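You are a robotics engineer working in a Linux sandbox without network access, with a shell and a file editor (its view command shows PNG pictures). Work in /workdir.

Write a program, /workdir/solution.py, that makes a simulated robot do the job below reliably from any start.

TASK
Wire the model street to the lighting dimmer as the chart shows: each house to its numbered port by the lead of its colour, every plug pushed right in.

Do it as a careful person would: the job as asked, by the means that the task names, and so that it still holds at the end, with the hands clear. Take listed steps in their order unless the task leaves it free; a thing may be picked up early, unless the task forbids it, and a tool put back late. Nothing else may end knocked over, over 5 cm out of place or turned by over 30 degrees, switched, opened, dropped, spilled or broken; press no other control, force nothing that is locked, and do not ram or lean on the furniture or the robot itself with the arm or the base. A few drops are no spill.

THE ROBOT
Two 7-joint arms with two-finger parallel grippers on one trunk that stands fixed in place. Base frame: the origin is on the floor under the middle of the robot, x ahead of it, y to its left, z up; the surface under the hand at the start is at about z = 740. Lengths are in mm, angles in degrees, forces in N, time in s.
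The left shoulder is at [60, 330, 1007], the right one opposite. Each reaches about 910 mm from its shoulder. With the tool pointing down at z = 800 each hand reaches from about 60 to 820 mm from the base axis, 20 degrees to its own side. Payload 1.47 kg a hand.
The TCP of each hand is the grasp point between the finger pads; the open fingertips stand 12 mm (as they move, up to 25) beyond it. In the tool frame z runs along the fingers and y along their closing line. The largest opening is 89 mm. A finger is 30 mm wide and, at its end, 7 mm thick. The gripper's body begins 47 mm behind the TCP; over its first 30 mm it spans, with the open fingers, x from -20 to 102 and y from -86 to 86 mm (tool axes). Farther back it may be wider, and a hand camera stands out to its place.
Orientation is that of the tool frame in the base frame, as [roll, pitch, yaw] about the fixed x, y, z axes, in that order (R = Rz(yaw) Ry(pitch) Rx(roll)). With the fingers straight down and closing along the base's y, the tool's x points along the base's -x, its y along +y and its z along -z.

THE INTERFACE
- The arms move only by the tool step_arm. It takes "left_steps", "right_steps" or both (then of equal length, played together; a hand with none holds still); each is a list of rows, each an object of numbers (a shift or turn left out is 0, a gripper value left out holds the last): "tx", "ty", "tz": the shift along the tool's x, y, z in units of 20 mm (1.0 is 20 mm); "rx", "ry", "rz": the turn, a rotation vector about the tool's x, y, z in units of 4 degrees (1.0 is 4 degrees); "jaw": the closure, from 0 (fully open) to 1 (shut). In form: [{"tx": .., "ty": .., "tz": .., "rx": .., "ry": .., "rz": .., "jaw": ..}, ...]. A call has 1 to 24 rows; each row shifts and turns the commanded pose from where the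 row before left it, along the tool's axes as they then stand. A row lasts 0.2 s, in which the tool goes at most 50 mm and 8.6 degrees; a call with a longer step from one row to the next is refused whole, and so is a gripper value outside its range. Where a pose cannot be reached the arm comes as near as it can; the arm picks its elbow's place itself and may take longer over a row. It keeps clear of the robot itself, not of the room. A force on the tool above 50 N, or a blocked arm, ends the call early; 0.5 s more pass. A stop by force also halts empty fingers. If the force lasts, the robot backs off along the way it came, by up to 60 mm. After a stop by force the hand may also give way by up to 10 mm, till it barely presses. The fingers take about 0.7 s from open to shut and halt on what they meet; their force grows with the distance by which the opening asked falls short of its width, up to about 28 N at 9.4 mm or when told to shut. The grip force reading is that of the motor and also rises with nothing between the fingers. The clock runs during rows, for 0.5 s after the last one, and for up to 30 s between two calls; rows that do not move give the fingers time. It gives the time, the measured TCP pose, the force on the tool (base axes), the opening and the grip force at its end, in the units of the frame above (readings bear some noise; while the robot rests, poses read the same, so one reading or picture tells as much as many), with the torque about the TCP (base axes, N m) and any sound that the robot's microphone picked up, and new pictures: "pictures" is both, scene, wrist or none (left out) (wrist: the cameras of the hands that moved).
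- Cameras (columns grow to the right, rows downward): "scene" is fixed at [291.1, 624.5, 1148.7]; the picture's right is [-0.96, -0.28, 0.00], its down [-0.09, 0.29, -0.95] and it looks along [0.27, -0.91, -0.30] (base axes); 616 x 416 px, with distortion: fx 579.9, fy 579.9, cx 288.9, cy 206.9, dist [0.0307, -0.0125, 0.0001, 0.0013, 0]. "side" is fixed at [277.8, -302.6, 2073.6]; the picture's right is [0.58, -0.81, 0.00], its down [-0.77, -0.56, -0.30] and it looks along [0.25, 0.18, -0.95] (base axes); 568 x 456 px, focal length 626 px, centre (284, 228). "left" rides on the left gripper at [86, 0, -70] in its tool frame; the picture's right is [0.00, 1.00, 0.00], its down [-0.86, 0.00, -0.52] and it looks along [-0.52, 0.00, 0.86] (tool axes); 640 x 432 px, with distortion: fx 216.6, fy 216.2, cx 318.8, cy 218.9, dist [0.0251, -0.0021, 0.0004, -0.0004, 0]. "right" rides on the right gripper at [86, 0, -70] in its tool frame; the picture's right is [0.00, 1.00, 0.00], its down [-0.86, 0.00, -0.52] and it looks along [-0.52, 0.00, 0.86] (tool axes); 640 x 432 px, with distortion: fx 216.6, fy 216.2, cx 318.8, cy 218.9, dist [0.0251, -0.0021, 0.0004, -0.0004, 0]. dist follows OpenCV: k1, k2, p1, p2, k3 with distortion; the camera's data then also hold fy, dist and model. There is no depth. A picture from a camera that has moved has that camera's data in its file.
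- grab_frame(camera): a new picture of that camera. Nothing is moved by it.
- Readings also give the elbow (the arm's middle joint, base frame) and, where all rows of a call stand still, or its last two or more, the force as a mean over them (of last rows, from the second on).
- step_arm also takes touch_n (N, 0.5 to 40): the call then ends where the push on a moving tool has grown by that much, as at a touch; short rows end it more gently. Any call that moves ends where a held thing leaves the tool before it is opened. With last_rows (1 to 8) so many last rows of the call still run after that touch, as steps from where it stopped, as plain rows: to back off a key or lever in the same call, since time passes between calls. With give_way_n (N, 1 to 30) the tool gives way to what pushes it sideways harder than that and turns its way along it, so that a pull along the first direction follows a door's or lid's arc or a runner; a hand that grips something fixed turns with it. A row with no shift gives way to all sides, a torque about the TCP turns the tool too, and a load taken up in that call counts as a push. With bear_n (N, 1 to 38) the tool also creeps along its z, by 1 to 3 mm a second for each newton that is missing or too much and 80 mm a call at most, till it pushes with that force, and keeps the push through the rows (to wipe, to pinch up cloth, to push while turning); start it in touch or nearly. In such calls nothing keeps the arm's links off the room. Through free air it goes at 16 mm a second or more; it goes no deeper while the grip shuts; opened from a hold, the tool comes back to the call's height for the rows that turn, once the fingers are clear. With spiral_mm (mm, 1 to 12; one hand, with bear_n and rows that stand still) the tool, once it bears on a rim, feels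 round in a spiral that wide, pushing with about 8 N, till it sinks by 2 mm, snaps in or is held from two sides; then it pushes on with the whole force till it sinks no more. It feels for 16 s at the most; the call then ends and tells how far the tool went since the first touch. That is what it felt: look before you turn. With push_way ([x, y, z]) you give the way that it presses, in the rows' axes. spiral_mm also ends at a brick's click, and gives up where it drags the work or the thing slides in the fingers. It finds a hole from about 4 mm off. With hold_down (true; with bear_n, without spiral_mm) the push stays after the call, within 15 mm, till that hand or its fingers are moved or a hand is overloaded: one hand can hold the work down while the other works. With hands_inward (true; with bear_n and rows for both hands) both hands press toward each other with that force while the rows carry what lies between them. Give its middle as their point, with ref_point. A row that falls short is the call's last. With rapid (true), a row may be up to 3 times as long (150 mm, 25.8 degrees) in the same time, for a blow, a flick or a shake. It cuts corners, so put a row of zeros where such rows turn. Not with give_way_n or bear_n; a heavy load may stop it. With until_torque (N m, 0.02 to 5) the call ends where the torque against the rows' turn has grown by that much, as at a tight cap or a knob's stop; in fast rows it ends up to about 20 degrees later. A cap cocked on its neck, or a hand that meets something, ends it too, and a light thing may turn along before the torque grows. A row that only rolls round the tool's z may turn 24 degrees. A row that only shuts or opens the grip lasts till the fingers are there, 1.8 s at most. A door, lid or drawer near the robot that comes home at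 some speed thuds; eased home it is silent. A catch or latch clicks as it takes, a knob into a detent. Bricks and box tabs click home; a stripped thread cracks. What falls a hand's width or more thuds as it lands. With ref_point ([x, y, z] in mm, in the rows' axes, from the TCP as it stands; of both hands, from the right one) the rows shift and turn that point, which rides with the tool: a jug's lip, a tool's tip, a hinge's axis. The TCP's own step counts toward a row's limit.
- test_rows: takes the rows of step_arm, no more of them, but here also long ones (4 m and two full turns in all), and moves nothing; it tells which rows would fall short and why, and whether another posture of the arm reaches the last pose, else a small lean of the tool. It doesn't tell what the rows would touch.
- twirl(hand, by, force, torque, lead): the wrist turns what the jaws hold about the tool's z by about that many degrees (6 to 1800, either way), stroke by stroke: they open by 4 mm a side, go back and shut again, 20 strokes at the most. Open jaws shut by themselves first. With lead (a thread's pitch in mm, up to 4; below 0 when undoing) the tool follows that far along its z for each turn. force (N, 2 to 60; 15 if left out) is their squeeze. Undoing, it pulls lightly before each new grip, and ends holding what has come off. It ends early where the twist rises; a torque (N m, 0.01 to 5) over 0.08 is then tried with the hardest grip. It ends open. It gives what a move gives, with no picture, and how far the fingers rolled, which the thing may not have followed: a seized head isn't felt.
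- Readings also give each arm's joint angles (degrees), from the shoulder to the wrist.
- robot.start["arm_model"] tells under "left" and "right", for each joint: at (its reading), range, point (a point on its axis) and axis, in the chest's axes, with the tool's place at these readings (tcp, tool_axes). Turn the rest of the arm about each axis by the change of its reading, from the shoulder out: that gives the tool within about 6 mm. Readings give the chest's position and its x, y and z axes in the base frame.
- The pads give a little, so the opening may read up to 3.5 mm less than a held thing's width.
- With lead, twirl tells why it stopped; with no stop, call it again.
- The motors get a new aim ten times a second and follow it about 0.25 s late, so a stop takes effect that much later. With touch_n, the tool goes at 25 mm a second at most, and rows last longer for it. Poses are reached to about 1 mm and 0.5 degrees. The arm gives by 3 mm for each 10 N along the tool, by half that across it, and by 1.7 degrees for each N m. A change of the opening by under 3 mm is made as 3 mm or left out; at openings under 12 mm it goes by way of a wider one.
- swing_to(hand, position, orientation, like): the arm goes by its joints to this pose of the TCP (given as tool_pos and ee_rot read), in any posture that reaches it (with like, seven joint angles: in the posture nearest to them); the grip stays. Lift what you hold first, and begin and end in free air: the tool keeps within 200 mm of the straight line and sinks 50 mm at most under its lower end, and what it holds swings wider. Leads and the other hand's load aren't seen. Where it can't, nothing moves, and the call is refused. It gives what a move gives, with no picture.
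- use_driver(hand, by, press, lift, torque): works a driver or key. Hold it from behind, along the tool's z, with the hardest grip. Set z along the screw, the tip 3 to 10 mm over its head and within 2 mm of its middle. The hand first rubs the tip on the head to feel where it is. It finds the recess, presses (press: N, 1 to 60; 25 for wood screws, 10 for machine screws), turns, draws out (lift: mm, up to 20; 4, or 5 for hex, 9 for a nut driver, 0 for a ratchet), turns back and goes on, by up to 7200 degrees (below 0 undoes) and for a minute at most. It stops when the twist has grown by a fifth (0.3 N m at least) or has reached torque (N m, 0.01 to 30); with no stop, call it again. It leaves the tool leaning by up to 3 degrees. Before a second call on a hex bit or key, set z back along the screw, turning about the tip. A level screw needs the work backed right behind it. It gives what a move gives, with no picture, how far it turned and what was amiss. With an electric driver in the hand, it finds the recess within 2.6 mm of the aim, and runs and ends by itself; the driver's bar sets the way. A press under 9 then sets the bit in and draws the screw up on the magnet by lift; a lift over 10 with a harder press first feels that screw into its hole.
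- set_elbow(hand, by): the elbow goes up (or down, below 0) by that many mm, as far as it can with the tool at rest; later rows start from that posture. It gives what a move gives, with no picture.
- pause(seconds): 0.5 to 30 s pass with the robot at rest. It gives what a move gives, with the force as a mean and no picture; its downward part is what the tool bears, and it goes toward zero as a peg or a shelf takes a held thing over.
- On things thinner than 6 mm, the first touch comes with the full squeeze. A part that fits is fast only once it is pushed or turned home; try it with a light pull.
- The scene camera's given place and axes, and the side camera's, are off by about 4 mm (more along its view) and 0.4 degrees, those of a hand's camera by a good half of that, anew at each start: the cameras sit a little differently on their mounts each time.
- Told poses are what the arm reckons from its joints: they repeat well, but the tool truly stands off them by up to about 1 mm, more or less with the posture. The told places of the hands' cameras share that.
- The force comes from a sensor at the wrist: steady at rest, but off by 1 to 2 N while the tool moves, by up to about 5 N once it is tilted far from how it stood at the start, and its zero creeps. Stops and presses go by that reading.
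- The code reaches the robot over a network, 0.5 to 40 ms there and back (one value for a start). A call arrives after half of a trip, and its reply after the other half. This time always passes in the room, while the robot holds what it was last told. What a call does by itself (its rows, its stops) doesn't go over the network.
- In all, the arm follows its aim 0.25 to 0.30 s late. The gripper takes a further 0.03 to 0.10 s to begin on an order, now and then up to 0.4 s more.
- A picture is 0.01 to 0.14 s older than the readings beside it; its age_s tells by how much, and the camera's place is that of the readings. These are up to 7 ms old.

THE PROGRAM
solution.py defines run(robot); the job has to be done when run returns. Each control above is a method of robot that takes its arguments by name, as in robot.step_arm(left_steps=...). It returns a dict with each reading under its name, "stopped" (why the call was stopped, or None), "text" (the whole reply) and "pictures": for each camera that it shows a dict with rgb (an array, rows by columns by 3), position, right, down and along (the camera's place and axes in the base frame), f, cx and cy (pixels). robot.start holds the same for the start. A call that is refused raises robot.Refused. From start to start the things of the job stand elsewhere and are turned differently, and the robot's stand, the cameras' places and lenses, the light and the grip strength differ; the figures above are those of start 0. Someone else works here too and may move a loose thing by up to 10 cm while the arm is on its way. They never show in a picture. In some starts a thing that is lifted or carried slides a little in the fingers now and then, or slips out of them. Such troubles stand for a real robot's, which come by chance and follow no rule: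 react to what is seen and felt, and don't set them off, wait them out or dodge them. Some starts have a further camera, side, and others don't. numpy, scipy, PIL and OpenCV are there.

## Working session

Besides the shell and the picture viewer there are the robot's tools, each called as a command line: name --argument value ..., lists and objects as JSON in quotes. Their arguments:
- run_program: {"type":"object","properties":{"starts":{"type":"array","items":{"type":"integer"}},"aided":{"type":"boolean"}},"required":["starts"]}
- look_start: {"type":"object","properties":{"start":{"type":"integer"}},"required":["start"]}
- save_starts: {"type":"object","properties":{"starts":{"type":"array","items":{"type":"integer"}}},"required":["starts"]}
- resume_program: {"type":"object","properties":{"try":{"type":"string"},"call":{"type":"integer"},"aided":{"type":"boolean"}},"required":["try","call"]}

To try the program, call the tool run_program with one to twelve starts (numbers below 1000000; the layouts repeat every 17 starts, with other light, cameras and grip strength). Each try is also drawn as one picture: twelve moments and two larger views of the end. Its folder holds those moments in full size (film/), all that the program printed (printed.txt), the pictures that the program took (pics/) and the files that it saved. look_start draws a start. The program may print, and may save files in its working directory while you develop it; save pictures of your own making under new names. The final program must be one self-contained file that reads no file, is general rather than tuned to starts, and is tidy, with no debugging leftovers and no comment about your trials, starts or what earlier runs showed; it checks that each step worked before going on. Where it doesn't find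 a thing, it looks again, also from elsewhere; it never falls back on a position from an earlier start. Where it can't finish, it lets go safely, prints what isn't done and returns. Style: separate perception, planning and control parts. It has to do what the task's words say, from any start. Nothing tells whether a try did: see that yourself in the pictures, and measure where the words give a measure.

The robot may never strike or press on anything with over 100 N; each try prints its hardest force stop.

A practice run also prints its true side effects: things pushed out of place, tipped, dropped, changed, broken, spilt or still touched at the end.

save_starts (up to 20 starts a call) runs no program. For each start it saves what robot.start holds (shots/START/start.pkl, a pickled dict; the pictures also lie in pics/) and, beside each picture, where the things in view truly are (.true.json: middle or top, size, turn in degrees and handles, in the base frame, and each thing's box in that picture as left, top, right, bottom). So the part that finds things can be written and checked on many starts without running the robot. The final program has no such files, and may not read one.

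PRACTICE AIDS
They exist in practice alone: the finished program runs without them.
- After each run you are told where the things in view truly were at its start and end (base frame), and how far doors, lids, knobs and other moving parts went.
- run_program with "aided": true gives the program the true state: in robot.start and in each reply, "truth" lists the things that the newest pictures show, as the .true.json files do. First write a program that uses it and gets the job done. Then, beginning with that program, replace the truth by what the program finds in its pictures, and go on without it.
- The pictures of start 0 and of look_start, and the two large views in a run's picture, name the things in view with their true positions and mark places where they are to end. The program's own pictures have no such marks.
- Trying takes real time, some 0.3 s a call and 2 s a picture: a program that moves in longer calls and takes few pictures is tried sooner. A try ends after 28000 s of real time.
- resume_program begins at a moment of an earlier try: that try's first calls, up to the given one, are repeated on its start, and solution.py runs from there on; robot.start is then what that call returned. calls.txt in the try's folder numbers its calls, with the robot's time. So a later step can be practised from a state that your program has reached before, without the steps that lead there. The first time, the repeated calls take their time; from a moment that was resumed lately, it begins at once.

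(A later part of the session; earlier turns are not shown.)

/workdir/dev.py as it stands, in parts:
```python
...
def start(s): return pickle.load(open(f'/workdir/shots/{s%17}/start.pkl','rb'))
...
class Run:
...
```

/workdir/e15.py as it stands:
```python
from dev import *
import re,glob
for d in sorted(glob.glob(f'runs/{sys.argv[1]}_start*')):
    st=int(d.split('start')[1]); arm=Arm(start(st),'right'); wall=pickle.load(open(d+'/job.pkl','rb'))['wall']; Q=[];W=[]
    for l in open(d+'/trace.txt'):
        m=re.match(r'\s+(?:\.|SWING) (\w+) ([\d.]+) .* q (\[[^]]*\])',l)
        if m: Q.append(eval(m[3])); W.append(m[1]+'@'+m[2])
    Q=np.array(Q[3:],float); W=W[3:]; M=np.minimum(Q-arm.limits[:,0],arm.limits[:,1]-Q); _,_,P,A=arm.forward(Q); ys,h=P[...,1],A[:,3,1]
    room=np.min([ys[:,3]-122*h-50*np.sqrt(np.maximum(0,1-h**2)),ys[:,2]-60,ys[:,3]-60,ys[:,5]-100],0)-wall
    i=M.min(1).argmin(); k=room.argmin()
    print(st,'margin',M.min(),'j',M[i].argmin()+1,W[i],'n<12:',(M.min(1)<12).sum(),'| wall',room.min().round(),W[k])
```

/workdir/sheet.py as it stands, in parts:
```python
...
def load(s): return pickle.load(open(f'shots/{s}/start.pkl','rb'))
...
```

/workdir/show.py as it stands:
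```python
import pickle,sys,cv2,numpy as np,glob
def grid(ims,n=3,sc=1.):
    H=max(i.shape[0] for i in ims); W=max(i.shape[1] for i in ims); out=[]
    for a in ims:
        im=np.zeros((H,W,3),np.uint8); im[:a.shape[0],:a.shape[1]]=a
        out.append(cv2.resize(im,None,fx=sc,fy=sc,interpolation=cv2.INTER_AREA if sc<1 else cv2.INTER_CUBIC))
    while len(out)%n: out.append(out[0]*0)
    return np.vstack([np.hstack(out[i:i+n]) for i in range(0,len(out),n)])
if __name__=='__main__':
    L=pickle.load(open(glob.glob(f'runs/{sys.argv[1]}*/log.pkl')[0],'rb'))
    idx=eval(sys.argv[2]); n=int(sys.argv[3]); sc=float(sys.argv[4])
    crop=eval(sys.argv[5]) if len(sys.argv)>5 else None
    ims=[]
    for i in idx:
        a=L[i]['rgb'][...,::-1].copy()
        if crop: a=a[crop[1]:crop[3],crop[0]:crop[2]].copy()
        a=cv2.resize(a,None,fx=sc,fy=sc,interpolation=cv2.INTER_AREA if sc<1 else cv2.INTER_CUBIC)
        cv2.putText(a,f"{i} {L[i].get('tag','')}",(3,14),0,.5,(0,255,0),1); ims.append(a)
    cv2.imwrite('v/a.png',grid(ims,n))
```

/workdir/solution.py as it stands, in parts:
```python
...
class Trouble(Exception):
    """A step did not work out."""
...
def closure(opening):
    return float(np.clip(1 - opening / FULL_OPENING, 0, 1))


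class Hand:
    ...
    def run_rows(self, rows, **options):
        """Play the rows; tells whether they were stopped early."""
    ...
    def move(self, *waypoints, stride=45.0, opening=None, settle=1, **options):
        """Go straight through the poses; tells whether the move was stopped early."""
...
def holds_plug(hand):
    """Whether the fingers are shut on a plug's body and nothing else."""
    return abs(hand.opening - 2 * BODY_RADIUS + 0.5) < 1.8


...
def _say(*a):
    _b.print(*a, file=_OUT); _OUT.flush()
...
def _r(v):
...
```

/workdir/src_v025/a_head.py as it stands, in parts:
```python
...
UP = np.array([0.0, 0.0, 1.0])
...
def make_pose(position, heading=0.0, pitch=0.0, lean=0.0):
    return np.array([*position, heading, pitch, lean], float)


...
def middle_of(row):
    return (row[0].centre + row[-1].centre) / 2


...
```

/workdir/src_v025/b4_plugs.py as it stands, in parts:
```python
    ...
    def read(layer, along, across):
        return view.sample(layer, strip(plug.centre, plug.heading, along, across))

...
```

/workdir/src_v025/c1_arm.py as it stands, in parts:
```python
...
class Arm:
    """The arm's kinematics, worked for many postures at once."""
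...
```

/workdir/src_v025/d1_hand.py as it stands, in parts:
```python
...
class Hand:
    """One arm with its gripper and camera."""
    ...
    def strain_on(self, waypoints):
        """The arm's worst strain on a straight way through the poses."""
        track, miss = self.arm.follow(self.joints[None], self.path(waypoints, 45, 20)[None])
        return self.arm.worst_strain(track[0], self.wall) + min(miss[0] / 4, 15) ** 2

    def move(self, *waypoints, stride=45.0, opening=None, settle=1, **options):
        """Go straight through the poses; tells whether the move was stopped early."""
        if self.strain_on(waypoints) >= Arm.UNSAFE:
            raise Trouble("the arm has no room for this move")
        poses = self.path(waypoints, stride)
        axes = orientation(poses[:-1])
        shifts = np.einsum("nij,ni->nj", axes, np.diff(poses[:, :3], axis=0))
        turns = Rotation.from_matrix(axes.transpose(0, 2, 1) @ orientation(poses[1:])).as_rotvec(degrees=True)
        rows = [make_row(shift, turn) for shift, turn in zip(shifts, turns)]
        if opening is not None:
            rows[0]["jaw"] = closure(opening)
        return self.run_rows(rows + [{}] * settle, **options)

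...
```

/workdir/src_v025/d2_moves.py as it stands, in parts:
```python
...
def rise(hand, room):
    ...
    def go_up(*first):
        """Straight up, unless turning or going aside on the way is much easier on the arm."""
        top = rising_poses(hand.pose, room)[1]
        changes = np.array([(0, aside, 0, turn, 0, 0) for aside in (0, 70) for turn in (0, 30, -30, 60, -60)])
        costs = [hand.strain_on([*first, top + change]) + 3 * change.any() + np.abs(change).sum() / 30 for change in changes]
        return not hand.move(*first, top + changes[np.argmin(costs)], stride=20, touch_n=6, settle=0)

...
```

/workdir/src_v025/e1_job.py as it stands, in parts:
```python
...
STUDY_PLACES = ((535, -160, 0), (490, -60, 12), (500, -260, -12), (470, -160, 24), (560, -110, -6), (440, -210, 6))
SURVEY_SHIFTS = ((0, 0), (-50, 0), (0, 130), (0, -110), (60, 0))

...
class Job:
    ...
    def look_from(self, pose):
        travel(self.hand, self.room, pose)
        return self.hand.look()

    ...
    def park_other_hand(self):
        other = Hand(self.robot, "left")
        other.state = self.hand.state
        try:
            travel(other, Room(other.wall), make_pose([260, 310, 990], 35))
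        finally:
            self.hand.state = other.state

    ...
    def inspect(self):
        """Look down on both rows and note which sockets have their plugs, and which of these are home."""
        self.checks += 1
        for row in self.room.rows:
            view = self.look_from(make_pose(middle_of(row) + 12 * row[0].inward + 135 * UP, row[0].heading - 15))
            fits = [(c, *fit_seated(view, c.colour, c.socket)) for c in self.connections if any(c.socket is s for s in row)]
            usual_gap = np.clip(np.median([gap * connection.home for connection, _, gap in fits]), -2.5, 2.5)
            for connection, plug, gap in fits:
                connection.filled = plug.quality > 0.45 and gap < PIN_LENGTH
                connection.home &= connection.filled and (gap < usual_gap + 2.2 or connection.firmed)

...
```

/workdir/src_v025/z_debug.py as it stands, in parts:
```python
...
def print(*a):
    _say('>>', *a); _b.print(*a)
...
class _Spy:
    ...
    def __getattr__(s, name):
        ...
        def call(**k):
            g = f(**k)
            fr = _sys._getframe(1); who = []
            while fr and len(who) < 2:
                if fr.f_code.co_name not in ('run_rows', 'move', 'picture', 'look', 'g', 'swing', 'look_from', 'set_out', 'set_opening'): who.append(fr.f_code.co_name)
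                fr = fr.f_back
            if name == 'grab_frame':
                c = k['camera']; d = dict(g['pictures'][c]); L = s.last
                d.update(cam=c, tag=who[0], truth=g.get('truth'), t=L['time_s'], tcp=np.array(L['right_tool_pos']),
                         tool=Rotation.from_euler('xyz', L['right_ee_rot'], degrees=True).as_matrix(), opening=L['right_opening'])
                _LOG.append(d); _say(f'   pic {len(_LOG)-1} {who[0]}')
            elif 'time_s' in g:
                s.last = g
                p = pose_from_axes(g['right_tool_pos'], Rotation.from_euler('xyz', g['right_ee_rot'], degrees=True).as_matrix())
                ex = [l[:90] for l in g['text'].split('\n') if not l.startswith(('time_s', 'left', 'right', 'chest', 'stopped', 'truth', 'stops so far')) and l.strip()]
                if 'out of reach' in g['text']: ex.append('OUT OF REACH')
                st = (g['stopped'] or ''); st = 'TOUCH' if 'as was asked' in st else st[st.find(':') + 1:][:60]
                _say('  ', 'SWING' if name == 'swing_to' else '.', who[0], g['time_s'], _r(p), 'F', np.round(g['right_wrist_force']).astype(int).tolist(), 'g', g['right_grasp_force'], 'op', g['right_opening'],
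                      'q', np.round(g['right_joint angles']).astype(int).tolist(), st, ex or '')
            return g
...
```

View /workdir/runs/025_start61/film.png

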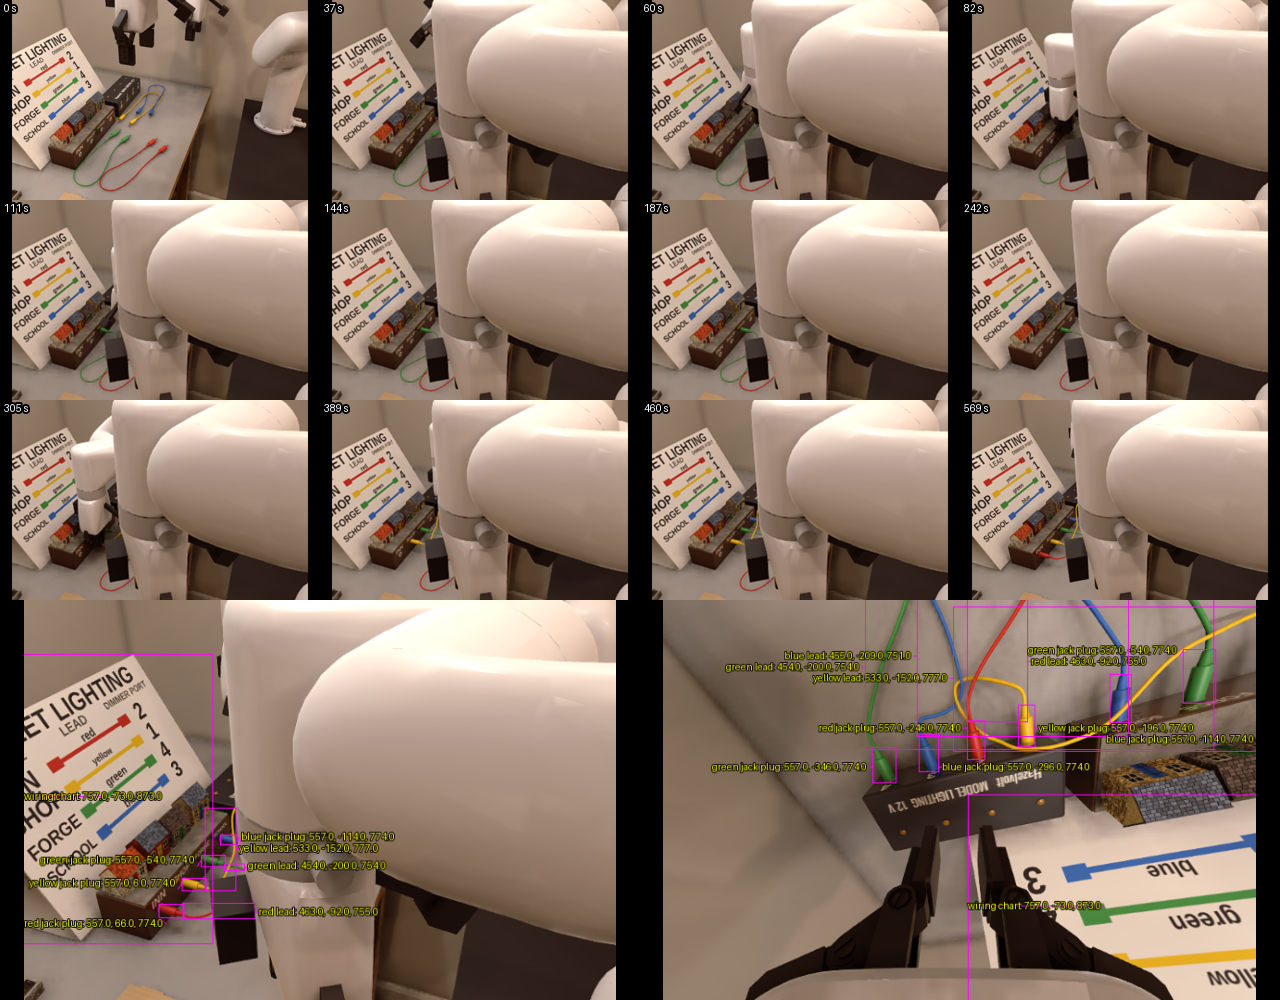

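```bash
cd /workdir && python3 - <<'P'
from dev import *
for st in (55,61,62,67,69,70,74,77,78,79):
    R=Run('025',st); dy=-50 if st%17==4 else 0
    T=np.array([66,6,-54,-114,-196,-246,-296,-346])+dy
    C=np.array([s.centre for s in R.room.sockets])
    print(st,R.mount,'dy',(C[:,1]-T),'dz',(C[[0,4],2]-774),'x',C[[0,3,4,7],0])
class Rb: pass
for n in (0,3,15,55,62):
    r=Rb(); r.start=pickle.load(open(f'shots/{n}/start.pkl','rb')); h=Hand(r,'left')
    print(n,[round(h.strain_on([make_pose(p,35)]),1) for p in ([260,310,990],[280,320,1230],[300,330,1200],[200,330,1230],[330,330,1250])])
P
grep -A1 "find_hole" runs/025_start79/trace.txt | grep find_hole | sed 's/ q \[[^]]*\]//' | cut -c1-200
```

```text
55 [ 86.8  -0.5 -70.4] dy [-1.4 -1.5 -1.5 -1.6 -1.6 -1.6 -1.6 -1.6] dz [-1.6 -1.5] x [670.3 669.6 668.8 667.9]
61 [ 85.8  -0.  -67.9] dy [-0.3 -0.2 -0.1 -0.   0.   0.1  0.2  0.3] dz [-0.7 -1.4] x [567.5 567.8 568.5 568. ]
62 [ 87.4  -0.5 -65.6] dy [-1.1 -1.  -0.9 -0.7 -0.6 -0.6 -0.6 -0.5] dz [-1.4 -0.8] x [569.1 569.1 568.7 568.9]
67 [ 84.7   0.4 -68.6] dy [-0.1 -0.   0.   0.1  0.4  0.7  1.   1.3] dz [1.1 0.2] x [670.1 668.4 668.6 667.1]
69 [ 85.5  -0.4 -67.3] dy [-1.4 -1.2 -0.9 -0.7 -0.4 -0.3 -0.1  0.1] dz [-0.4 -0.7] x [618.5 618.6 618.8 618.6]
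70 [ 84.9   0.8 -68.4] dy [-1.4 -1.3 -1.2 -1.1 -1.  -0.8 -0.7 -0.6] dz [-1.7 -0.5] x [668.5 668.7 668.1 668.1]
74 [ 85.5   1.3 -68.5] dy [-0.4 -0.3 -0.2 -0.1 -0.1  0.   0.1  0.2] dz [-1.3 -1.5] x [618.  618.1 618.3 617.6]
77 [ 85.3   1.2 -67.9] dy [0.6 0.5 0.4 0.3 0.2 0.2 0.1 0.1] dz [-1.6 -2.2] x [668.7 668.8 669.  668.9]
78 [ 83.6   1.5 -67.9] dy [-0.5 -0.4 -0.2 -0.1 -0.1 -0.3 -0.6 -0.8] dz [-1.  -1.9] x [566.3 567.8 569.2 570.1]
79 [ 84.4  -1.6 -68. ] dy [3.6 3.1 2.6 2.1 1.9 1.7 1.5 1.3] dz [-0.3 -1.6] x [570.5 569.4 570.2 569.8]
0 [np.float64(0.0), np.float64(0.0), np.float64(0.0), np.float64(0.0), np.float64(0.0)]
3 [np.float64(0.0), np.float64(0.0), np.float64(0.0), np.float64(0.0), np.float64(0.0)]
15 [np.float64(0.0), np.float64(0.0), np.float64(0.0), np.float64(0.0), np.float64(0.0)]
55 [np.float64(0.0), np.float64(0.0), np.float64(0.0), np.float64(0.0), np.float64(0.0)]
62 [np.float64(0.0), np.float64(0.0), np.float64(0.0), np.float64(0.0), np.float64(0.0)]
   . find_hole 79.9 [534.8, 9.8, 796.7, 0.1, -0.1, 0.1] F [-1, 0, 0] g 27.8 op 12.5 TOUCH 
   . find_hole 85.9 [543.8, 5.7, 798.1, 0.6, -1.3, 0.7] F [-1, 0, 0] g 27.7 op 12.5  it sank and bears again, or is held from two sides; the com ['the right tool went since the first touch: [8.9, -4.7
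   . find_hole 136.5 [536.7, -195.9, 793.9, -0.2, 0.1, -0.1] F [-1, 2, 0] g 27.9 op 12.2 TOUCH 
   . find_hole 148.4 [544.9, -195.2, 794.9, -0.7, -1.9, -0.6] F [0, 0, 0] g 28.2 op 12.2  it sank and bears again, or is held from two sides; the com ['the right tool went since the first touch: [5.6,
   . find_hole 193.7 [539.2, -53.2, 793.7, -0.6, -0.4, 0.2] F [3, 1, -3] g 28.2 op 12.5 TOUCH 
   . find_hole 279.4 [539.5, -339.9, 790.0, -0.2, -0.4, -20.0] F [4, 0, -4] g 27.8 op 12.2 TOUCH 
   . find_hole 337.3 [542.6, -110.2, 793.1, -0.3, 0.1, -9.9] F [-2, -1, 0] g 28.3 op 12.5  
   . find_hole 388.4 [534.9, -296.0, 792.7, -0.2, 0.1, -0.1] F [0, 0, -1] g 28.1 op 12.5 TOUCH 
   . find_hole 392.4 [543.2, -294.6, 794.1, -0.0, -0.8, 0.9] F [0, 0, 0] g 27.6 op 12.5  it sank and bears again, or is held from two sides; the com ['the right tool went since the first touch: [8.2, 
   . find_hole 439.0 [536.3, 67.0, 793.2, -0.2, -0.4, -0.2] F [0, 0, -1] g 27.6 op 12.2 TOUCH 
   . find_hole 448.3 [543.8, 66.7, 792.7, -0.4, -1.1, -0.4] F [0, -1, 0] g 27.6 op 12.2  it sank and bears again, or is held from two sides; the com ['the right tool went since the first touch: [4.8, 
   . find_hole 502.0 [537.9, -242.4, 792.5, -0.2, 0.2, -10.3] F [1, 1, 0] g 27.7 op 12.5 TOUCH 
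   . find_hole 504.8 [546.1, -242.2, 793.1, -0.2, -0.6, -10.3] F [0, 1, -1] g 28.2 op 12.5  it sank and bears again, or is held from two sides; the com ['the right tool went since the first touch: [8.
```

```bash
cd /workdir && sed -i 's/make_pose(\[260, 310, 990\], 35)/make_pose([270, 330, 1220], 35)/' src/e1_job.py && grep -c "lay_down" runs/0[12]*/trace.txt | grep -v ":0" | head; cat > inj.py <<'P'

# ---- fault injection (development only)
import random as _rnd
_carry0, _plug0 = carry, Job.plug_in
_G = {}
def carry(hand, *waypoints):
    rng = _G.setdefault('rng', _rnd.Random(int(hand.robot.start['right_tool_pos'][0] * 10)))
    if rng.random() < 0.17 and _G.get('n', 0) < 4:
        _G['n'] = _G.get('n', 0) + 1
        path = hand.path(waypoints, 20); k = rng.randrange(max(1, len(path) // 3), len(path))
        hand.move(*path[1:k + 1], stride=21, touch_n=8)
        _say('>> INJ drop at', _r(hand.pose)); hand.run_rows([{'jaw': closure(17)}, {}, {'jaw': 1.0}, {}, {}])
        if not holds_plug(hand): raise Trouble('the plug has slipped from the fingers')
    return _carry0(hand, *waypoints)
def _plug(s, plan, hold):
    rng = _G['rng']
    if rng.random() < 0.25:
        d = np.array([rng.uniform(-6, 6), rng.uniform(-9, 9)]); _say('>> INJ hold', _r(d)); hold = hold + d
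    return _plug0(s, plan, hold)
Job.plug_in = _plug
P
./mk.sh && cat inj.py >> solution.py && python3 -m py_compile solution.py
```

```text
runs/011_start13/trace.txt:3
runs/013_start0/trace.txt:2
runs/013_start10/trace.txt:9
runs/022_start44/trace.txt:2
```

run_program --starts '[3,6,11,15,16]' --aided true

```text
start 3: the program ran to its end; ended at 788 s after 359 calls; force stops 0; side effects: none; picture: runs/026_start3/film.png
truly, at the start (base frame, mm): red lead middle [518.0, 20.0, 743.0]; red jack plug middle [494.0, -110.0, 746.0], turned 168.0 degrees; red jack plug middle [457.0, -89.0, 746.0], turned 160.0 degrees; yellow lead middle [600.0, -419.0, 742.0]; yellow jack plug middle [602.0, -307.0, 746.0], turned 13.0 degrees; yellow jack plug middle [646.0, -297.0, 746.0], turned 13.0 degrees; green lead middle [559.0, -19.0, 742.0]; green jack plug middle [593.0, -142.0, 746.0], turned -179.0 degrees; green jack plug middle [548.0, -149.0, 746.0], turned -178.0 degrees; blue lead middle [482.0, -382.0, 742.0]; blue jack plug middle [433.0, -262.0, 746.0], turned 12.0 degrees; blue jack plug middle [478.0, -253.0, 746.0], turned 12.0 degrees; flat card box left front ear middle [467.0, 248.0, 741.0], turned to -0.0 degrees (shut 90.0, open 0.0); flat card box inner wall middle [573.0, 194.0, 741.0], turned to 0.0 degrees (shut 90.0, open 0.0); flat card box wall top middle [573.0, 221.0, 741.0], turned to -0.0 degrees (shut 90.0, open 0.0); flat card box front wall middle [573.0, 249.0, 741.0], turned to -0.0 degrees (shut 90.0, open 0.0)
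truly, at the end (base frame, mm): red lead middle [605.0, -77.0, 757.0]; red jack plug middle [657.0, -246.0, 774.0], turned -90.0 degrees; red jack plug middle [657.0, 66.0, 774.0], turned -90.0 degrees; yellow lead middle [605.0, -119.0, 761.0]; yellow jack plug middle [657.0, 6.0, 774.0], turned -90.0 degrees; yellow jack plug middle [657.0, -196.0, 774.0], turned -90.0 degrees; green lead middle [582.0, -174.0, 750.0]; green jack plug middle [657.0, -54.0, 774.0], turned -90.0 degrees; green jack plug middle [657.0, -346.0, 774.0], turned -90.0 degrees; blue lead middle [555.0, -200.0, 757.0]; blue jack plug middle [657.0, -114.0, 774.0], turned -90.0 degrees; blue jack plug middle [657.0, -296.0, 774.0], turned -90.0 degrees; wiring chart middle [919.0, -254.0, 873.0], turned -101.0 degrees
truly, parts that move: flat card box left front ear turns from 90 (shut) to 0 (open) degrees: -0 at the start, -0 to -0 on the way, -0 at the end; flat card box inner wall turns from 90 (shut) to 0 (open) degrees: 0 at the start, 0 to 0 on the way, 0 at the end; flat card box wall top turns from 90 (shut) to 0 (open) degrees: -0 at the start, -0 to -0 on the way, -0 at the end; flat card box front wall turns from 90 (shut) to 0 (open) degrees: -0 at the start, -0 to -0 on the way, -0 at the end; flat card box right front ear turns from 90 (shut) to 0 (open) degrees: -0 at the start, -0 to -0 on the way, -0 at the end
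Trying again: the plug has slipped from the fingers.
Trying again: the fingers landed on something.
Trying again: the plug has slipped from the fingers.
Trying again: the pin did not find the hole.

start 6: the program ran to its end; ended at 791 s after 340 calls; force stops 0; side effects: none; picture: runs/026_start6/film.png
truly, at the start (base frame, mm): red lead middle [363.0, 21.0, 740.0]; red jack plug middle [440.0, -82.0, 746.0], turned -153.0 degrees; red jack plug middle [399.0, -103.0, 746.0], turned -153.0 degrees; yellow lead middle [583.0, -408.0, 742.0]; yellow jack plug middle [526.0, -293.0, 746.0], turned 16.0 degrees; yellow jack plug middle [569.0, -280.0, 746.0], turned 16.0 degrees; green lead middle [589.0, 46.0, 742.0]; green jack plug middle [602.0, -87.0, 746.0], turned 157.0 degrees; green jack plug middle [560.0, -69.0, 746.0], turned 157.0 degrees; blue lead middle [418.0, -338.0, 742.0]; blue jack plug middle [383.0, -213.0, 746.0], turned 5.0 degrees; blue jack plug middle [428.0, -209.0, 746.0], turned 5.0 degrees; flat card box inner wall middle [523.0, 194.0, 741.0], turned to 0.0 degrees (shut 90.0, open 0.0); flat card box wall top middle [523.0, 221.0, 741.0], turned to -0.0 degrees (shut 90.0, open 0.0); flat card box left front ear middle [417.0, 248.0, 741.0], turned to -0.0 degrees (shut 90.0, open 0.0); flat card box front wall middle [523.0, 249.0, 741.0], turned to -0.0 degrees (shut 90.0, open 0.0)
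truly, at the end (base frame, mm): red lead middle [511.0, -89.0, 755.0]; red jack plug middle [607.0, 66.0, 774.0], turned -90.0 degrees; red jack plug middle [607.0, -246.0, 774.0], turned -90.0 degrees; yellow lead middle [517.0, -112.0, 752.0]; yellow jack plug middle [607.0, 6.0, 774.0], turned -90.0 degrees; yellow jack plug middle [607.0, -196.0, 774.0], turned -90.0 degrees; green lead middle [512.0, -198.0, 753.0]; green jack plug middle [607.0, -54.0, 774.0], turned -90.0 degrees; green jack plug middle [607.0, -346.0, 774.0], turned -90.0 degrees; blue lead middle [547.0, -224.0, 767.0]; blue jack plug middle [607.0, -114.0, 774.0], turned -90.0 degrees; blue jack plug middle [607.0, -296.0, 774.0], turned -90.0 degrees; wiring chart middle [859.0, -150.0, 873.0], turned -96.0 degrees
truly, parts that move: flat card box inner wall turns from 90 (shut) to 0 (open) degrees: 0 at the start, 0 to 0 on the way, 0 at the end; flat card box wall top turns from 90 (shut) to 0 (open) degrees: -0 at the start, -0 to -0 on the way, -0 at the end; flat card box left front ear turns from 90 (shut) to 0 (open) degrees: -0 at the start, -0 to -0 on the way, -0 at the end; flat card box front wall turns from 90 (shut) to 0 (open) degrees: -0 at the start, -0 to -0 on the way, -0 at the end; flat card box right front ear turns from 90 (shut) to 0 (open) degrees: -0 at the start, -0 to -0 on the way, -0 at the end
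Trying again: the plug has slipped from the fingers.
Trying again: the plug has slipped from the fingers.
Trying again: the plug has slipped from the fingers.

start 11: the program ran to its end; ended at 667 s after 291 calls; force stops 0; side effects: none; picture: runs/026_start11/film.png
truly, at the start (base frame, mm): red lead middle [340.0, 62.0, 742.0]; red jack plug middle [366.0, -65.0, 746.0], turned -178.0 degrees; red jack plug middle [321.0, -66.0, 746.0], turned -178.0 degrees; yellow lead middle [492.0, -350.0, 742.0]; yellow jack plug middle [494.0, -221.0, 746.0], turned -11.0 degrees; yellow jack plug middle [538.0, -229.0, 746.0], turned -11.0 degrees; green lead middle [464.0, 0.0, 742.0]; green jack plug middle [465.0, -129.0, 746.0], turned 170.0 degrees; green jack plug middle [420.0, -122.0, 746.0], turned 170.0 degrees; blue lead middle [351.0, -298.0, 742.0]; blue jack plug middle [338.0, -170.0, 746.0], turned -5.0 degrees; blue jack plug middle [383.0, -174.0, 746.0], turned -5.0 degrees; flat card box inner wall middle [473.0, 194.0, 741.0], turned to 0.0 degrees (shut 90.0, open 0.0); flat card box wall top middle [473.0, 221.0, 741.0], turned to -0.0 degrees (shut 90.0, open 0.0); flat card box left front ear middle [367.0, 248.0, 741.0], turned to -0.0 degrees (shut 90.0, open 0.0); flat card box front wall middle [473.0, 249.0, 741.0], turned to -0.0 degrees (shut 90.0, open 0.0)
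truly, at the end (base frame, mm): red lead middle [461.0, -90.0, 755.0]; red jack plug middle [557.0, 66.0, 774.0], turned -90.0 degrees; red jack plug middle [557.0, -246.0, 774.0], turned -90.0 degrees; yellow lead middle [525.0, -75.0, 750.0]; yellow jack plug middle [557.0, -196.0, 774.0], turned -90.0 degrees; yellow jack plug middle [557.0, 6.0, 774.0], turned -90.0 degrees; green lead middle [487.0, -200.0, 756.0]; green jack plug middle [557.0, -346.0, 774.0], turned -90.0 degrees; green jack plug middle [557.0, -54.0, 774.0], turned -90.0 degrees; blue lead middle [509.0, -234.0, 763.0]; blue jack plug middle [557.0, -296.0, 774.0], turned -90.0 degrees; blue jack plug middle [557.0, -114.0, 774.0], turned -90.0 degrees; wiring chart middle [831.0, -126.0, 873.0], turned -89.0 degrees
truly, parts that move: flat card box inner wall turns from 90 (shut) to 0 (open) degrees: 0 at the start, 0 to 0 on the way, 0 at the end; flat card box wall top turns from 90 (shut) to 0 (open) degrees: -0 at the start, -0 to -0 on the way, -0 at the end; flat card box left front ear turns from 90 (shut) to 0 (open) degrees: -0 at the start, -0 to -0 on the way, -0 at the end; flat card box front wall turns from 90 (shut) to 0 (open) degrees: -0 at the start, -0 to -0 on the way, -0 at the end; flat card box right front ear turns from 90 (shut) to 0 (open) degrees: -0 at the start, -0 to -0 on the way, -0 at the end
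Trying again: the pin did not find the hole.
Trying again: the plug has slipped from the fingers.

start 15: the program ran to its end; ended at 719 s after 322 calls; force stops 0; side effects: none; picture: runs/026_start15/film.png
truly, at the start (base frame, mm): red lead middle [517.0, -95.0, 742.0]; red jack plug middle [482.0, -219.0, 746.0], turned 154.0 degrees; red jack plug middle [441.0, -200.0, 746.0], turned 154.0 degrees; yellow lead middle [575.0, -487.0, 742.0]; yellow jack plug middle [529.0, -366.0, 746.0], turned 11.0 degrees; yellow jack plug middle [573.0, -357.0, 746.0], turned 11.0 degrees; green lead middle [623.0, -67.0, 742.0]; green jack plug middle [638.0, -195.0, 746.0], turned 176.0 degrees; green jack plug middle [592.0, -192.0, 746.0], turned 176.0 degrees; blue lead middle [467.0, -501.0, 742.0]; blue jack plug middle [439.0, -375.0, 746.0], turned 2.0 degrees; blue jack plug middle [485.0, -373.0, 746.0], turned 2.0 degrees; flat card box inner wall middle [573.0, 94.0, 741.0], turned to 0.0 degrees (shut 90.0, open 0.0); flat card box left front ear middle [467.0, 148.0, 741.0], turned to -0.0 degrees (shut 90.0, open 0.0); flat card box wall top middle [573.0, 121.0, 741.0], turned to -0.0 degrees (shut 90.0, open 0.0); flat card box front wall middle [573.0, 149.0, 741.0], turned to -0.0 degrees (shut 90.0, open 0.0)
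truly, at the end (base frame, mm): red lead middle [568.0, -188.0, 767.0]; red jack plug middle [657.0, -346.0, 774.0], turned -90.0 degrees; red jack plug middle [656.0, -34.0, 774.0], turned -90.0 degrees; yellow lead middle [562.0, -218.0, 753.0]; yellow jack plug middle [657.0, -94.0, 774.0], turned -90.0 degrees; yellow jack plug middle [657.0, -296.0, 774.0], turned -90.0 degrees; green lead middle [555.0, -296.0, 753.0]; green jack plug middle [657.0, -154.0, 774.0], turned -90.0 degrees; green jack plug middle [657.0, -446.0, 774.0], turned -90.0 degrees; blue lead middle [560.0, -304.0, 758.0]; blue jack plug middle [657.0, -214.0, 774.0], turned -90.0 degrees; blue jack plug middle [657.0, -396.0, 774.0], turned -90.0 degrees; wiring chart middle [960.0, -340.0, 873.0], turned -87.0 degrees
truly, parts that move: flat card box inner wall turns from 90 (shut) to 0 (open) degrees: 0 at the start, 0 to 0 on the way, 0 at the end; flat card box left front ear turns from 90 (shut) to 0 (open) degrees: -0 at the start, -0 to -0 on the way, -0 at the end; flat card box wall top turns from 90 (shut) to 0 (open) degrees: -0 at the start, -0 to -0 on the way, -0 at the end; flat card box front wall turns from 90 (shut) to 0 (open) degrees: -0 at the start, -0 to -0 on the way, -0 at the end; flat card box right front ear turns from 90 (shut) to 0 (open) degrees: -0 at the start, -0 to -0 on the way, -0 at the end
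Trying again: the plug has slipped from the fingers.
Trying again: the plug has slipped from the fingers.
Trying again: the plug has slipped from the fingers.

start 16: the program ran to its end; ended at 653 s after 306 calls; force stops 0; side effects: none; picture: runs/026_start16/film.png
truly, at the start (base frame, mm): red lead middle [479.0, 125.0, 742.0]; red jack plug middle [523.0, 1.0, 746.0], turned 171.0 degrees; red jack plug middle [478.0, 8.0, 746.0], turned 171.0 degrees; yellow lead middle [548.0, -359.0, 742.0]; yellow jack plug middle [572.0, -228.0, 746.0], turned -38.0 degrees; yellow jack plug middle [607.0, -255.0, 746.0], turned -38.0 degrees; green lead middle [604.0, 79.0, 742.0]; green jack plug middle [610.0, -53.0, 746.0], turned 150.0 degrees; green jack plug middle [571.0, -30.0, 746.0], turned 150.0 degrees; blue lead middle [473.0, -440.0, 743.0]; blue jack plug middle [446.0, -335.0, 746.0], turned 13.0 degrees; blue jack plug middle [490.0, -325.0, 746.0], turned 13.0 degrees; flat card box inner wall middle [573.0, 194.0, 741.0], turned to 0.0 degrees (shut 90.0, open 0.0); flat card box left front ear middle [467.0, 248.0, 741.0], turned to -0.0 degrees (shut 90.0, open 0.0); flat card box wall top middle [573.0, 221.0, 741.0], turned to 0.0 degrees (shut 90.0, open 0.0); flat card box front wall middle [573.0, 249.0, 741.0], turned to -0.0 degrees (shut 90.0, open 0.0)
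truly, at the end (base frame, mm): red lead middle [562.0, -95.0, 758.0]; red jack plug middle [657.0, 66.0, 774.0], turned -89.0 degrees; red jack plug middle [657.0, -246.0, 773.0], turned -91.0 degrees; yellow lead middle [568.0, -113.0, 760.0]; yellow jack plug middle [657.0, 6.0, 774.0], turned -90.0 degrees; yellow jack plug middle [657.0, -196.0, 774.0], turned -90.0 degrees; green lead middle [561.0, -191.0, 750.0]; green jack plug middle [657.0, -54.0, 774.0], turned -90.0 degrees; green jack plug middle [657.0, -346.0, 774.0], turned -90.0 degrees; blue lead middle [568.0, -219.0, 755.0]; blue jack plug middle [657.0, -114.0, 774.0], turned -90.0 degrees; blue jack plug middle [657.0, -296.0, 774.0], turned -90.0 degrees; wiring chart middle [923.0, -163.0, 873.0], turned -73.0 degrees
truly, parts that move: flat card box inner wall turns from 90 (shut) to 0 (open) degrees: 0 at the start, 0 to 0 on the way, 0 at the end; flat card box left front ear turns from 90 (shut) to 0 (open) degrees: -0 at the start, -0 to -0 on the way, -0 at the end; flat card box wall top turns from 90 (shut) to 0 (open) degrees: 0 at the start, 0 to 0 on the way, 0 at the end; flat card box front wall turns from 90 (shut) to 0 (open) degrees: -0 at the start, -0 to -0 on the way, -0 at the end; flat card box right front ear turns from 90 (shut) to 0 (open) degrees: -0 at the start, -0 to -0 on the way, 0 at the end
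Trying again: the plug has slipped from the fingers.
Trying again: the plug has slipped from the fingers.
Trying again: the fingers do not hold what they should.
```

```bash
cd /workdir; python3 sm.py 026 | sed 's/the plug has slipped from the fingers/slip/g; s/INJ drop at \[[^]]*\]/DROP/g'; python3 e15.py 026
```

```text
026_start11 666.7 ^ | y l-20 t281 spiral >6 ^ | y t219 >-195 ^ | g !INJ hold [5.6, -7.6] laid !the pin did not find the hole. ^ | g spiral >-54 ^ | g:L7 e-40 -6,12 ^ | g >-345 ^ | b t274 !INJ hold [2.5, -6.7] !DROP !slip. ^ | b t199 >-113 ^ | b >-295 ^ | r !INJ hold [0.8, 7.4] spiral >66 ^ | r spiral >-245 
   gaps -0.7 -0.2(q0.75) 0.7 0.4 0.5 0.0 0.8 1.0 (1)
026_start15 719.4 ^ | g l20 >-158 ^ | g !DROP !slip. ^ | g !DROP !slip. ^ | y short 6,-12 ^ | g:L4 6,54 ^ | g !DROP spiral >-447 touch:go_up ^ | b >-398 ^ | b !DROP !slip. ^ | b t259 !INJ hold [1.5, -0.9] >-218 ^ | r !INJ hold [-5.7, -1.9] >-39 ^ | r:L4 e-13 -42,6 ^ | r:L12 e-20 -18,12 ^ | r >-348 ^ | y spiral >-299 ^ | y:L7 e-37 -12,-18 ^ | y t264 >-99 
   gaps -0.7 -1.1 -0.8 -0.9 -0.8 -0.5 -1.4 -1.1 (1)
026_start16 653.2 ^ | g !DROP !slip. ^ | y >-196 ^ | y t340 !INJ hold [1.6, -2.3] !DROP !slip. ^ | y t273 >5 ^ | g:L12 short 18,-12 ^ | g >-54 ^ | g:L12hi 18,-36 ^ ^ | g:L26 left:grip !the fingers do not hold what they should. ^ | g:L12 0,-36 ^ | g >-346 ^ | b >-296 ^ | b t258 >-114 ^ | r >65 ^ | r spiral >-246 
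   gaps -0.3 -0.2 1.4 0.7 0.7 -0.3 0.6 0.6 (1)
026_start3 788.3 ^ | y:L26 -36,48 ^ | y !INJ hold [2.2, 4.9] spiral >-196 ^ | y t306 !DROP !slip. ^ | y t298 spiral >6 ^ | g:L4 e-43 !the fingers landed on something. ^ | g:L4 e-42 -12,12 ^ | g spiral >-54 ^ | g !DROP !slip. ^ | g e-12 !INJ hold [1.5, 5.2] spiral >-346 ^ | b spiral >-296 ^ | b t259 !INJ hold [-0.5, -8.9] laid !the pin did not find the hole. ^ | b:L12hi -12,0 ^ | b:L12 6,60 ^ | b spiral NOSNAP >-114 SH:True ^ | r >-246 ^ | r >67 
   gaps 0.7 -0.4 1.8 1.6 0.3 -1.5 1.5 0.5 (1)
026_start6 790.5 ^ | y l-15 !DROP !slip. ^ | g:L12 l25 -42,-42 ^ | g >-54 ^ | g:L12 -6,-18 ^ | g !DROP !slip. ^ | g >-346 ^ | y >-196 ^ ^ | y:L4 e-49 6,-18 ^ | y t301 !DROP !slip. ^ | y:L12 -24,6 ^ | y t240 spiral >6 ^ | r !INJ hold [-3.0, -0.3] >66 ^ | r !INJ hold [3.6, 8.4] spiral >-246 ^ | b t265 !INJ hold [4.6, 8.0] spiral >-114 ^ | b:L12hi e-11 0,-24 ^ | b t194 spiral >-296 
   gaps 0.1 0.6 2.2 1.4 -0.2 -0.9 0.5 0.2 (1)
11 margin 11.0 j 7 travel@298.3 n<12: 1 | wall 27.0 go_above@610.5
15 margin 5.0 j 7 rise@299.7 n<12: 1 | wall 21.0 rise@299.7
16 margin 11.0 j 7 travel@496.3 n<12: 1 | wall 28.0 travel@334.8
3 margin 8.0 j 7 go_up@143.6 n<12: 4 | wall 25.0 find_hole@412.6
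6 margin 13.0 j 7 go_up@323.0 n<12: 0 | wall 23.0 travel@790.5
```

View /workdir/runs/026_start15/film.png

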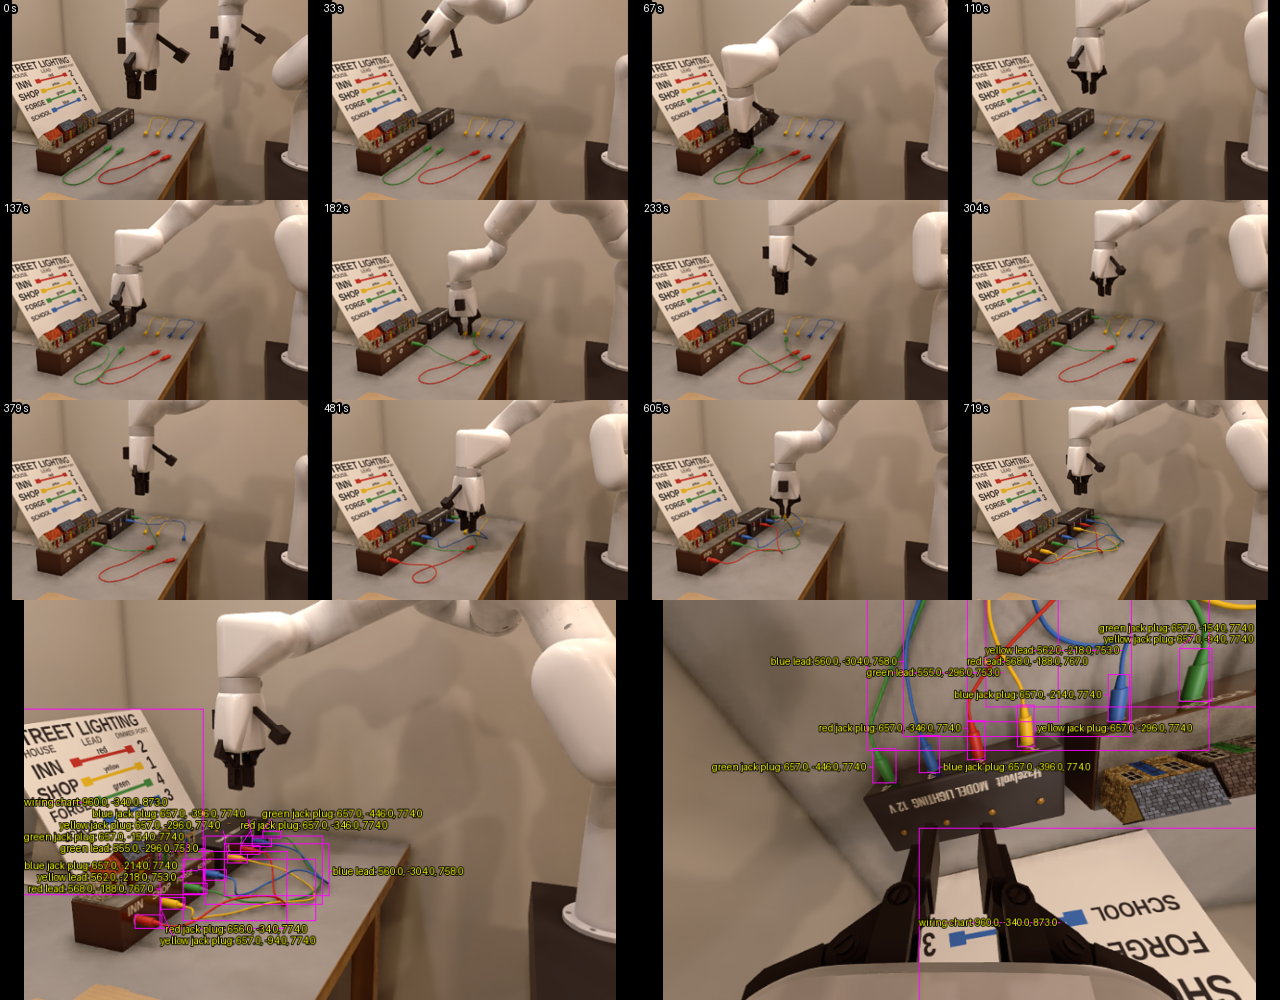

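```bash
cd /workdir && cat > e21.py <<'P'
from dev import *
import os
def truth(st):
    l=st%17; dy={4:-50,15:-100}.get(l,0); x={1:618,6:618,10:568,11:568}.get(l,668)
    return np.array([[x,y+dy,774] for y in (66,6,-54,-114,-196,-246,-296,-346)],float)
if __name__=='__main__':
  E=[]
  for d in sorted(glob.glob('runs/0[12]*/job.pkl')):
    run,st=d.split('/')[1].split('_start'); 
    if not st.isdigit() or int(run)<17: continue
    j=pickle.load(open(d,'rb'))
    if not j['conn']: continue
    C=np.array([c for r in j['rows'] for c,h in r]); e=C-truth(int(st)); E.append(e)
    if np.abs(e[:,1:]).max()>2.3: print(run,st,j['mount'],'dy',e[[0,3,4,7],1],'dz',e[[0,4],2],'dx',e[[0,3,4,7],0])
  E=np.array(E); print(len(E),'mean',E.mean(0)[[0,3,4,7]].round(2).tolist(),'sd',E.std(0)[[0,3,4,7]].round(2).tolist())
P
python3 e21.py; grep -B6 "press True" runs/026_start15/trace.txt | grep snap | sed 's/ q \[[^]]*\]//' | cut -c1-100;  grep "find_hole" runs/026_start15/trace.txt | sed 's/ q \[[^]]*\]//' | cut -c1-100
```

```text
017 18 [ 87.8  -0.1 -69.2] dy [-3.4 -0.9 -0.4  0.1] dz [-0.3 -0.4] dx [-1.9 -1.1 -0.6 -1. ]
017 19 [ 86.8   1.4 -67.5] dy [-1.  -1.3 -1.3 -1.2] dz [-2.7 -1.2] dx [ 1.1  0.8 -0.1  0.1]
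017 20 [ 85.5  -0.8 -67.3] dy [-3.9 -2.1 -1.8 -1. ] dz [-2.  -0.9] dx [-1.2 -0.2 -0.7 -2.8]
017 25 [ 86.4   2.5 -71.6] dy [-0.8 -1.1 -1.1 -1.1] dz [-2.4 -1.2] dx [1.6 1.6 0.3 0.3]
017 28 [ 85.1   1.4 -68. ] dy [2.6 1.3 1.4 0.9] dz [1.  0.6] dx [1.6 1.9 1.8 2. ]
022 34 [ 85.4   1.2 -72.1] dy [-2.4 -1.2 -1.1 -0.9] dz [-1.3 -1.3] dx [-0.4  0.1  0.3 -0.1]
022 40 [ 83.8   1.3 -67.1] dy [ 0.8 -0.5 -0.5  0.1] dz [-2.4 -3. ] dx [ 1.7  0.9  0.3 -0.6]
022 48 [ 81.9  -1.  -64.3] dy [-2.4 -2.1 -2.  -1.5] dz [-2.2 -1.2] dx [0.8 0.8 0.  0.7]
023 54 [ 86.2   1.2 -68.7] dy [ 1.4  1.2  0.8 -0.1] dz [-3.2 -3.4] dx [-2.2 -0.2  0.2  0.3]
023 56 [ 82.2   1.1 -69.9] dy [-1.1 -0.8 -0.9 -0.7] dz [-2.4 -0.9] dx [ 1.5  1.5 -0.  -0.5]
025 79 [ 84.4  -1.6 -68. ] dy [3.6 2.1 1.9 1.3] dz [-0.3 -1.6] dx [2.5 1.4 2.2 1.8]
026 15 [ 84.   -0.  -68.3] dy [-5.2 -3.6 -3.  -1. ] dz [1.1 1. ] dx [ 0.5 -0.4 -0.8 -3.4]
52 mean [[0.64, -0.48, -1.13], [0.8, -0.31, -1.13], [0.75, -0.26, -1.06], [0.58, -0.16, -1.06]] sd [[1.15, 1.44, 0.85], [0.78, 0.95, 0.85], [0.76, 0.88, 0.74], [1.24, 0.81, 0.74]]
   . step 289.6 [651.4, -441.5, 795.1, -0.8, -0.0, -20.4] F [-21, 0, -4] g 28.0 op 12.6  ['heard: sn
   . step 464.8 [648.2, -36.8, 793.0, -0.2, 0.5, 0.2] F [-3, 2, -3] g 28.4 op 11.8  ['heard: snap']
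   . step 574.9 [648.7, -345.4, 793.6, -1.2, -0.5, -9.9] F [-16, 1, -3] g 27.5 op 12.6  ['heard: sna
   . step 625.1 [651.0, -297.7, 795.6, -0.9, -0.3, 0.4] F [-15, 2, -3] g 28.1 op 12.6  ['heard: snap
   . find_hole 69.6 [637.4, -153.0, 797.5, -0.4, -0.4, -10.3] F [1, 0, -2] g 27.9 op 12.6 TOUCH 
   . find_hole 87.1 [646.5, -152.9, 797.5, -0.1, -1.6, -11.3] F [-10, 1, 6] g 27.4 op 12.6  ['the ri
   . find_hole 272.9 [634.5, -438.7, 791.2, -0.7, -0.1, -20.1] F [-1, 0, 0] g 27.5 op 12.6 TOUCH 
   . find_hole 281.8 [640.0, -442.0, 793.8, -1.4, -2.0, -20.2] F [0, 0, 0] g 28.4 op 12.6  it sank a
   . find_hole 334.7 [642.7, -397.9, 795.5, -1.3, -0.4, -0.0] F [3, 0, -2] g 27.9 op 11.8 TOUCH 
   . find_hole 412.1 [645.5, -217.1, 793.5, -0.2, -0.1, -0.1] F [3, 1, -2] g 28.0 op 11.8 TOUCH 
   . find_hole 459.4 [639.1, -37.1, 792.9, 0.0, 0.1, 0.3] F [-3, 2, 0] g 27.7 op 11.8  
   . find_hole 554.7 [639.6, -345.2, 793.2, -1.3, 0.1, -10.0] F [3, 0, -3] g 27.8 op 12.6 TOUCH 
   . find_hole 571.8 [645.4, -346.8, 794.3, -1.0, -1.3, -5.8] F [-8, -1, 2] g 27.9 op 12.6  ['the ri
   . find_hole 614.1 [638.7, -298.1, 795.2, -1.0, -0.0, -0.1] F [0, 1, 0] g 27.7 op 12.6 TOUCH 
   . find_hole 621.2 [646.5, -298.1, 795.4, -0.9, -0.7, 1.3] F [-1, 2, 0] g 28.5 op 12.6  it sank an
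   . find_hole 701.0 [645.3, -96.8, 794.7, -0.0, -0.1, -0.0] F [1, 1, 0] g 28.0 op 11.8 TOUCH 
```

```bash
cd /workdir && python3 - <<'P'
def sub(p,old,new):
    s=open(p).read(); assert s.count(old)==1,(p,old,s.count(old)); open(p,'w').write(s.replace(old,new))
sub('src/d1_hand.py','''    def move(self, *waypoints, stride=45.0, opening=None, settle=1, **options):
        """Go straight through the poses; tells whether the move was stopped early."""
        if self.strain_on(waypoints) >= Arm.UNSAFE:
            raise Trouble("the arm has no room for this move")
        poses =''','''    def move(self, *waypoints, **manner):
        """Go through the poses, if the arm has room for that; tells whether the move was stopped early."""
        if self.strain_on(waypoints) >= Arm.UNSAFE:
            raise Trouble("the arm has no room for this move")
        return self.go_through(waypoints, **manner)

    def go_through(self, waypoints, stride=45.0, opening=None, settle=1, **options):
        poses =''')
sub('src/d2_moves.py','''        return not hand.move(*first, top + changes[np.argmin(costs)], stride=20, touch_n=6, settle=0)''',
'''        return not hand.go_through([*first, top + changes[np.argmin(costs)]], stride=20, touch_n=6, settle=0)''')
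sub('src/e1_job.py','''        self.checks += 1
        for row in self.room.rows:
            view = self.look_from(make_pose(middle_of(row) + 12 * row[0].inward + 135 * UP, row[0].heading - 15))
''','''        ahead, aside = INSPECTION_SHIFTS[self.checks % len(INSPECTION_SHIFTS)]
        self.checks += 1
        for row in self.room.rows:
            above = middle_of(row) + ahead * row[0].inward + aside * row[0].left + 135 * UP
            view = self.look_from(make_pose(above, row[0].heading - 15))
''')
sub('src/e1_job.py','''SURVEY_SHIFTS =''','''INSPECTION_SHIFTS = ((12, 0), (4, 22), (4, -22))
SURVEY_SHIFTS =''')
sub('src/z_debug.py',"'look_from', 'set_out',","'look_from', 'go_through', 'set_out',")
P
./mk.sh
```

```text
(no output)
```

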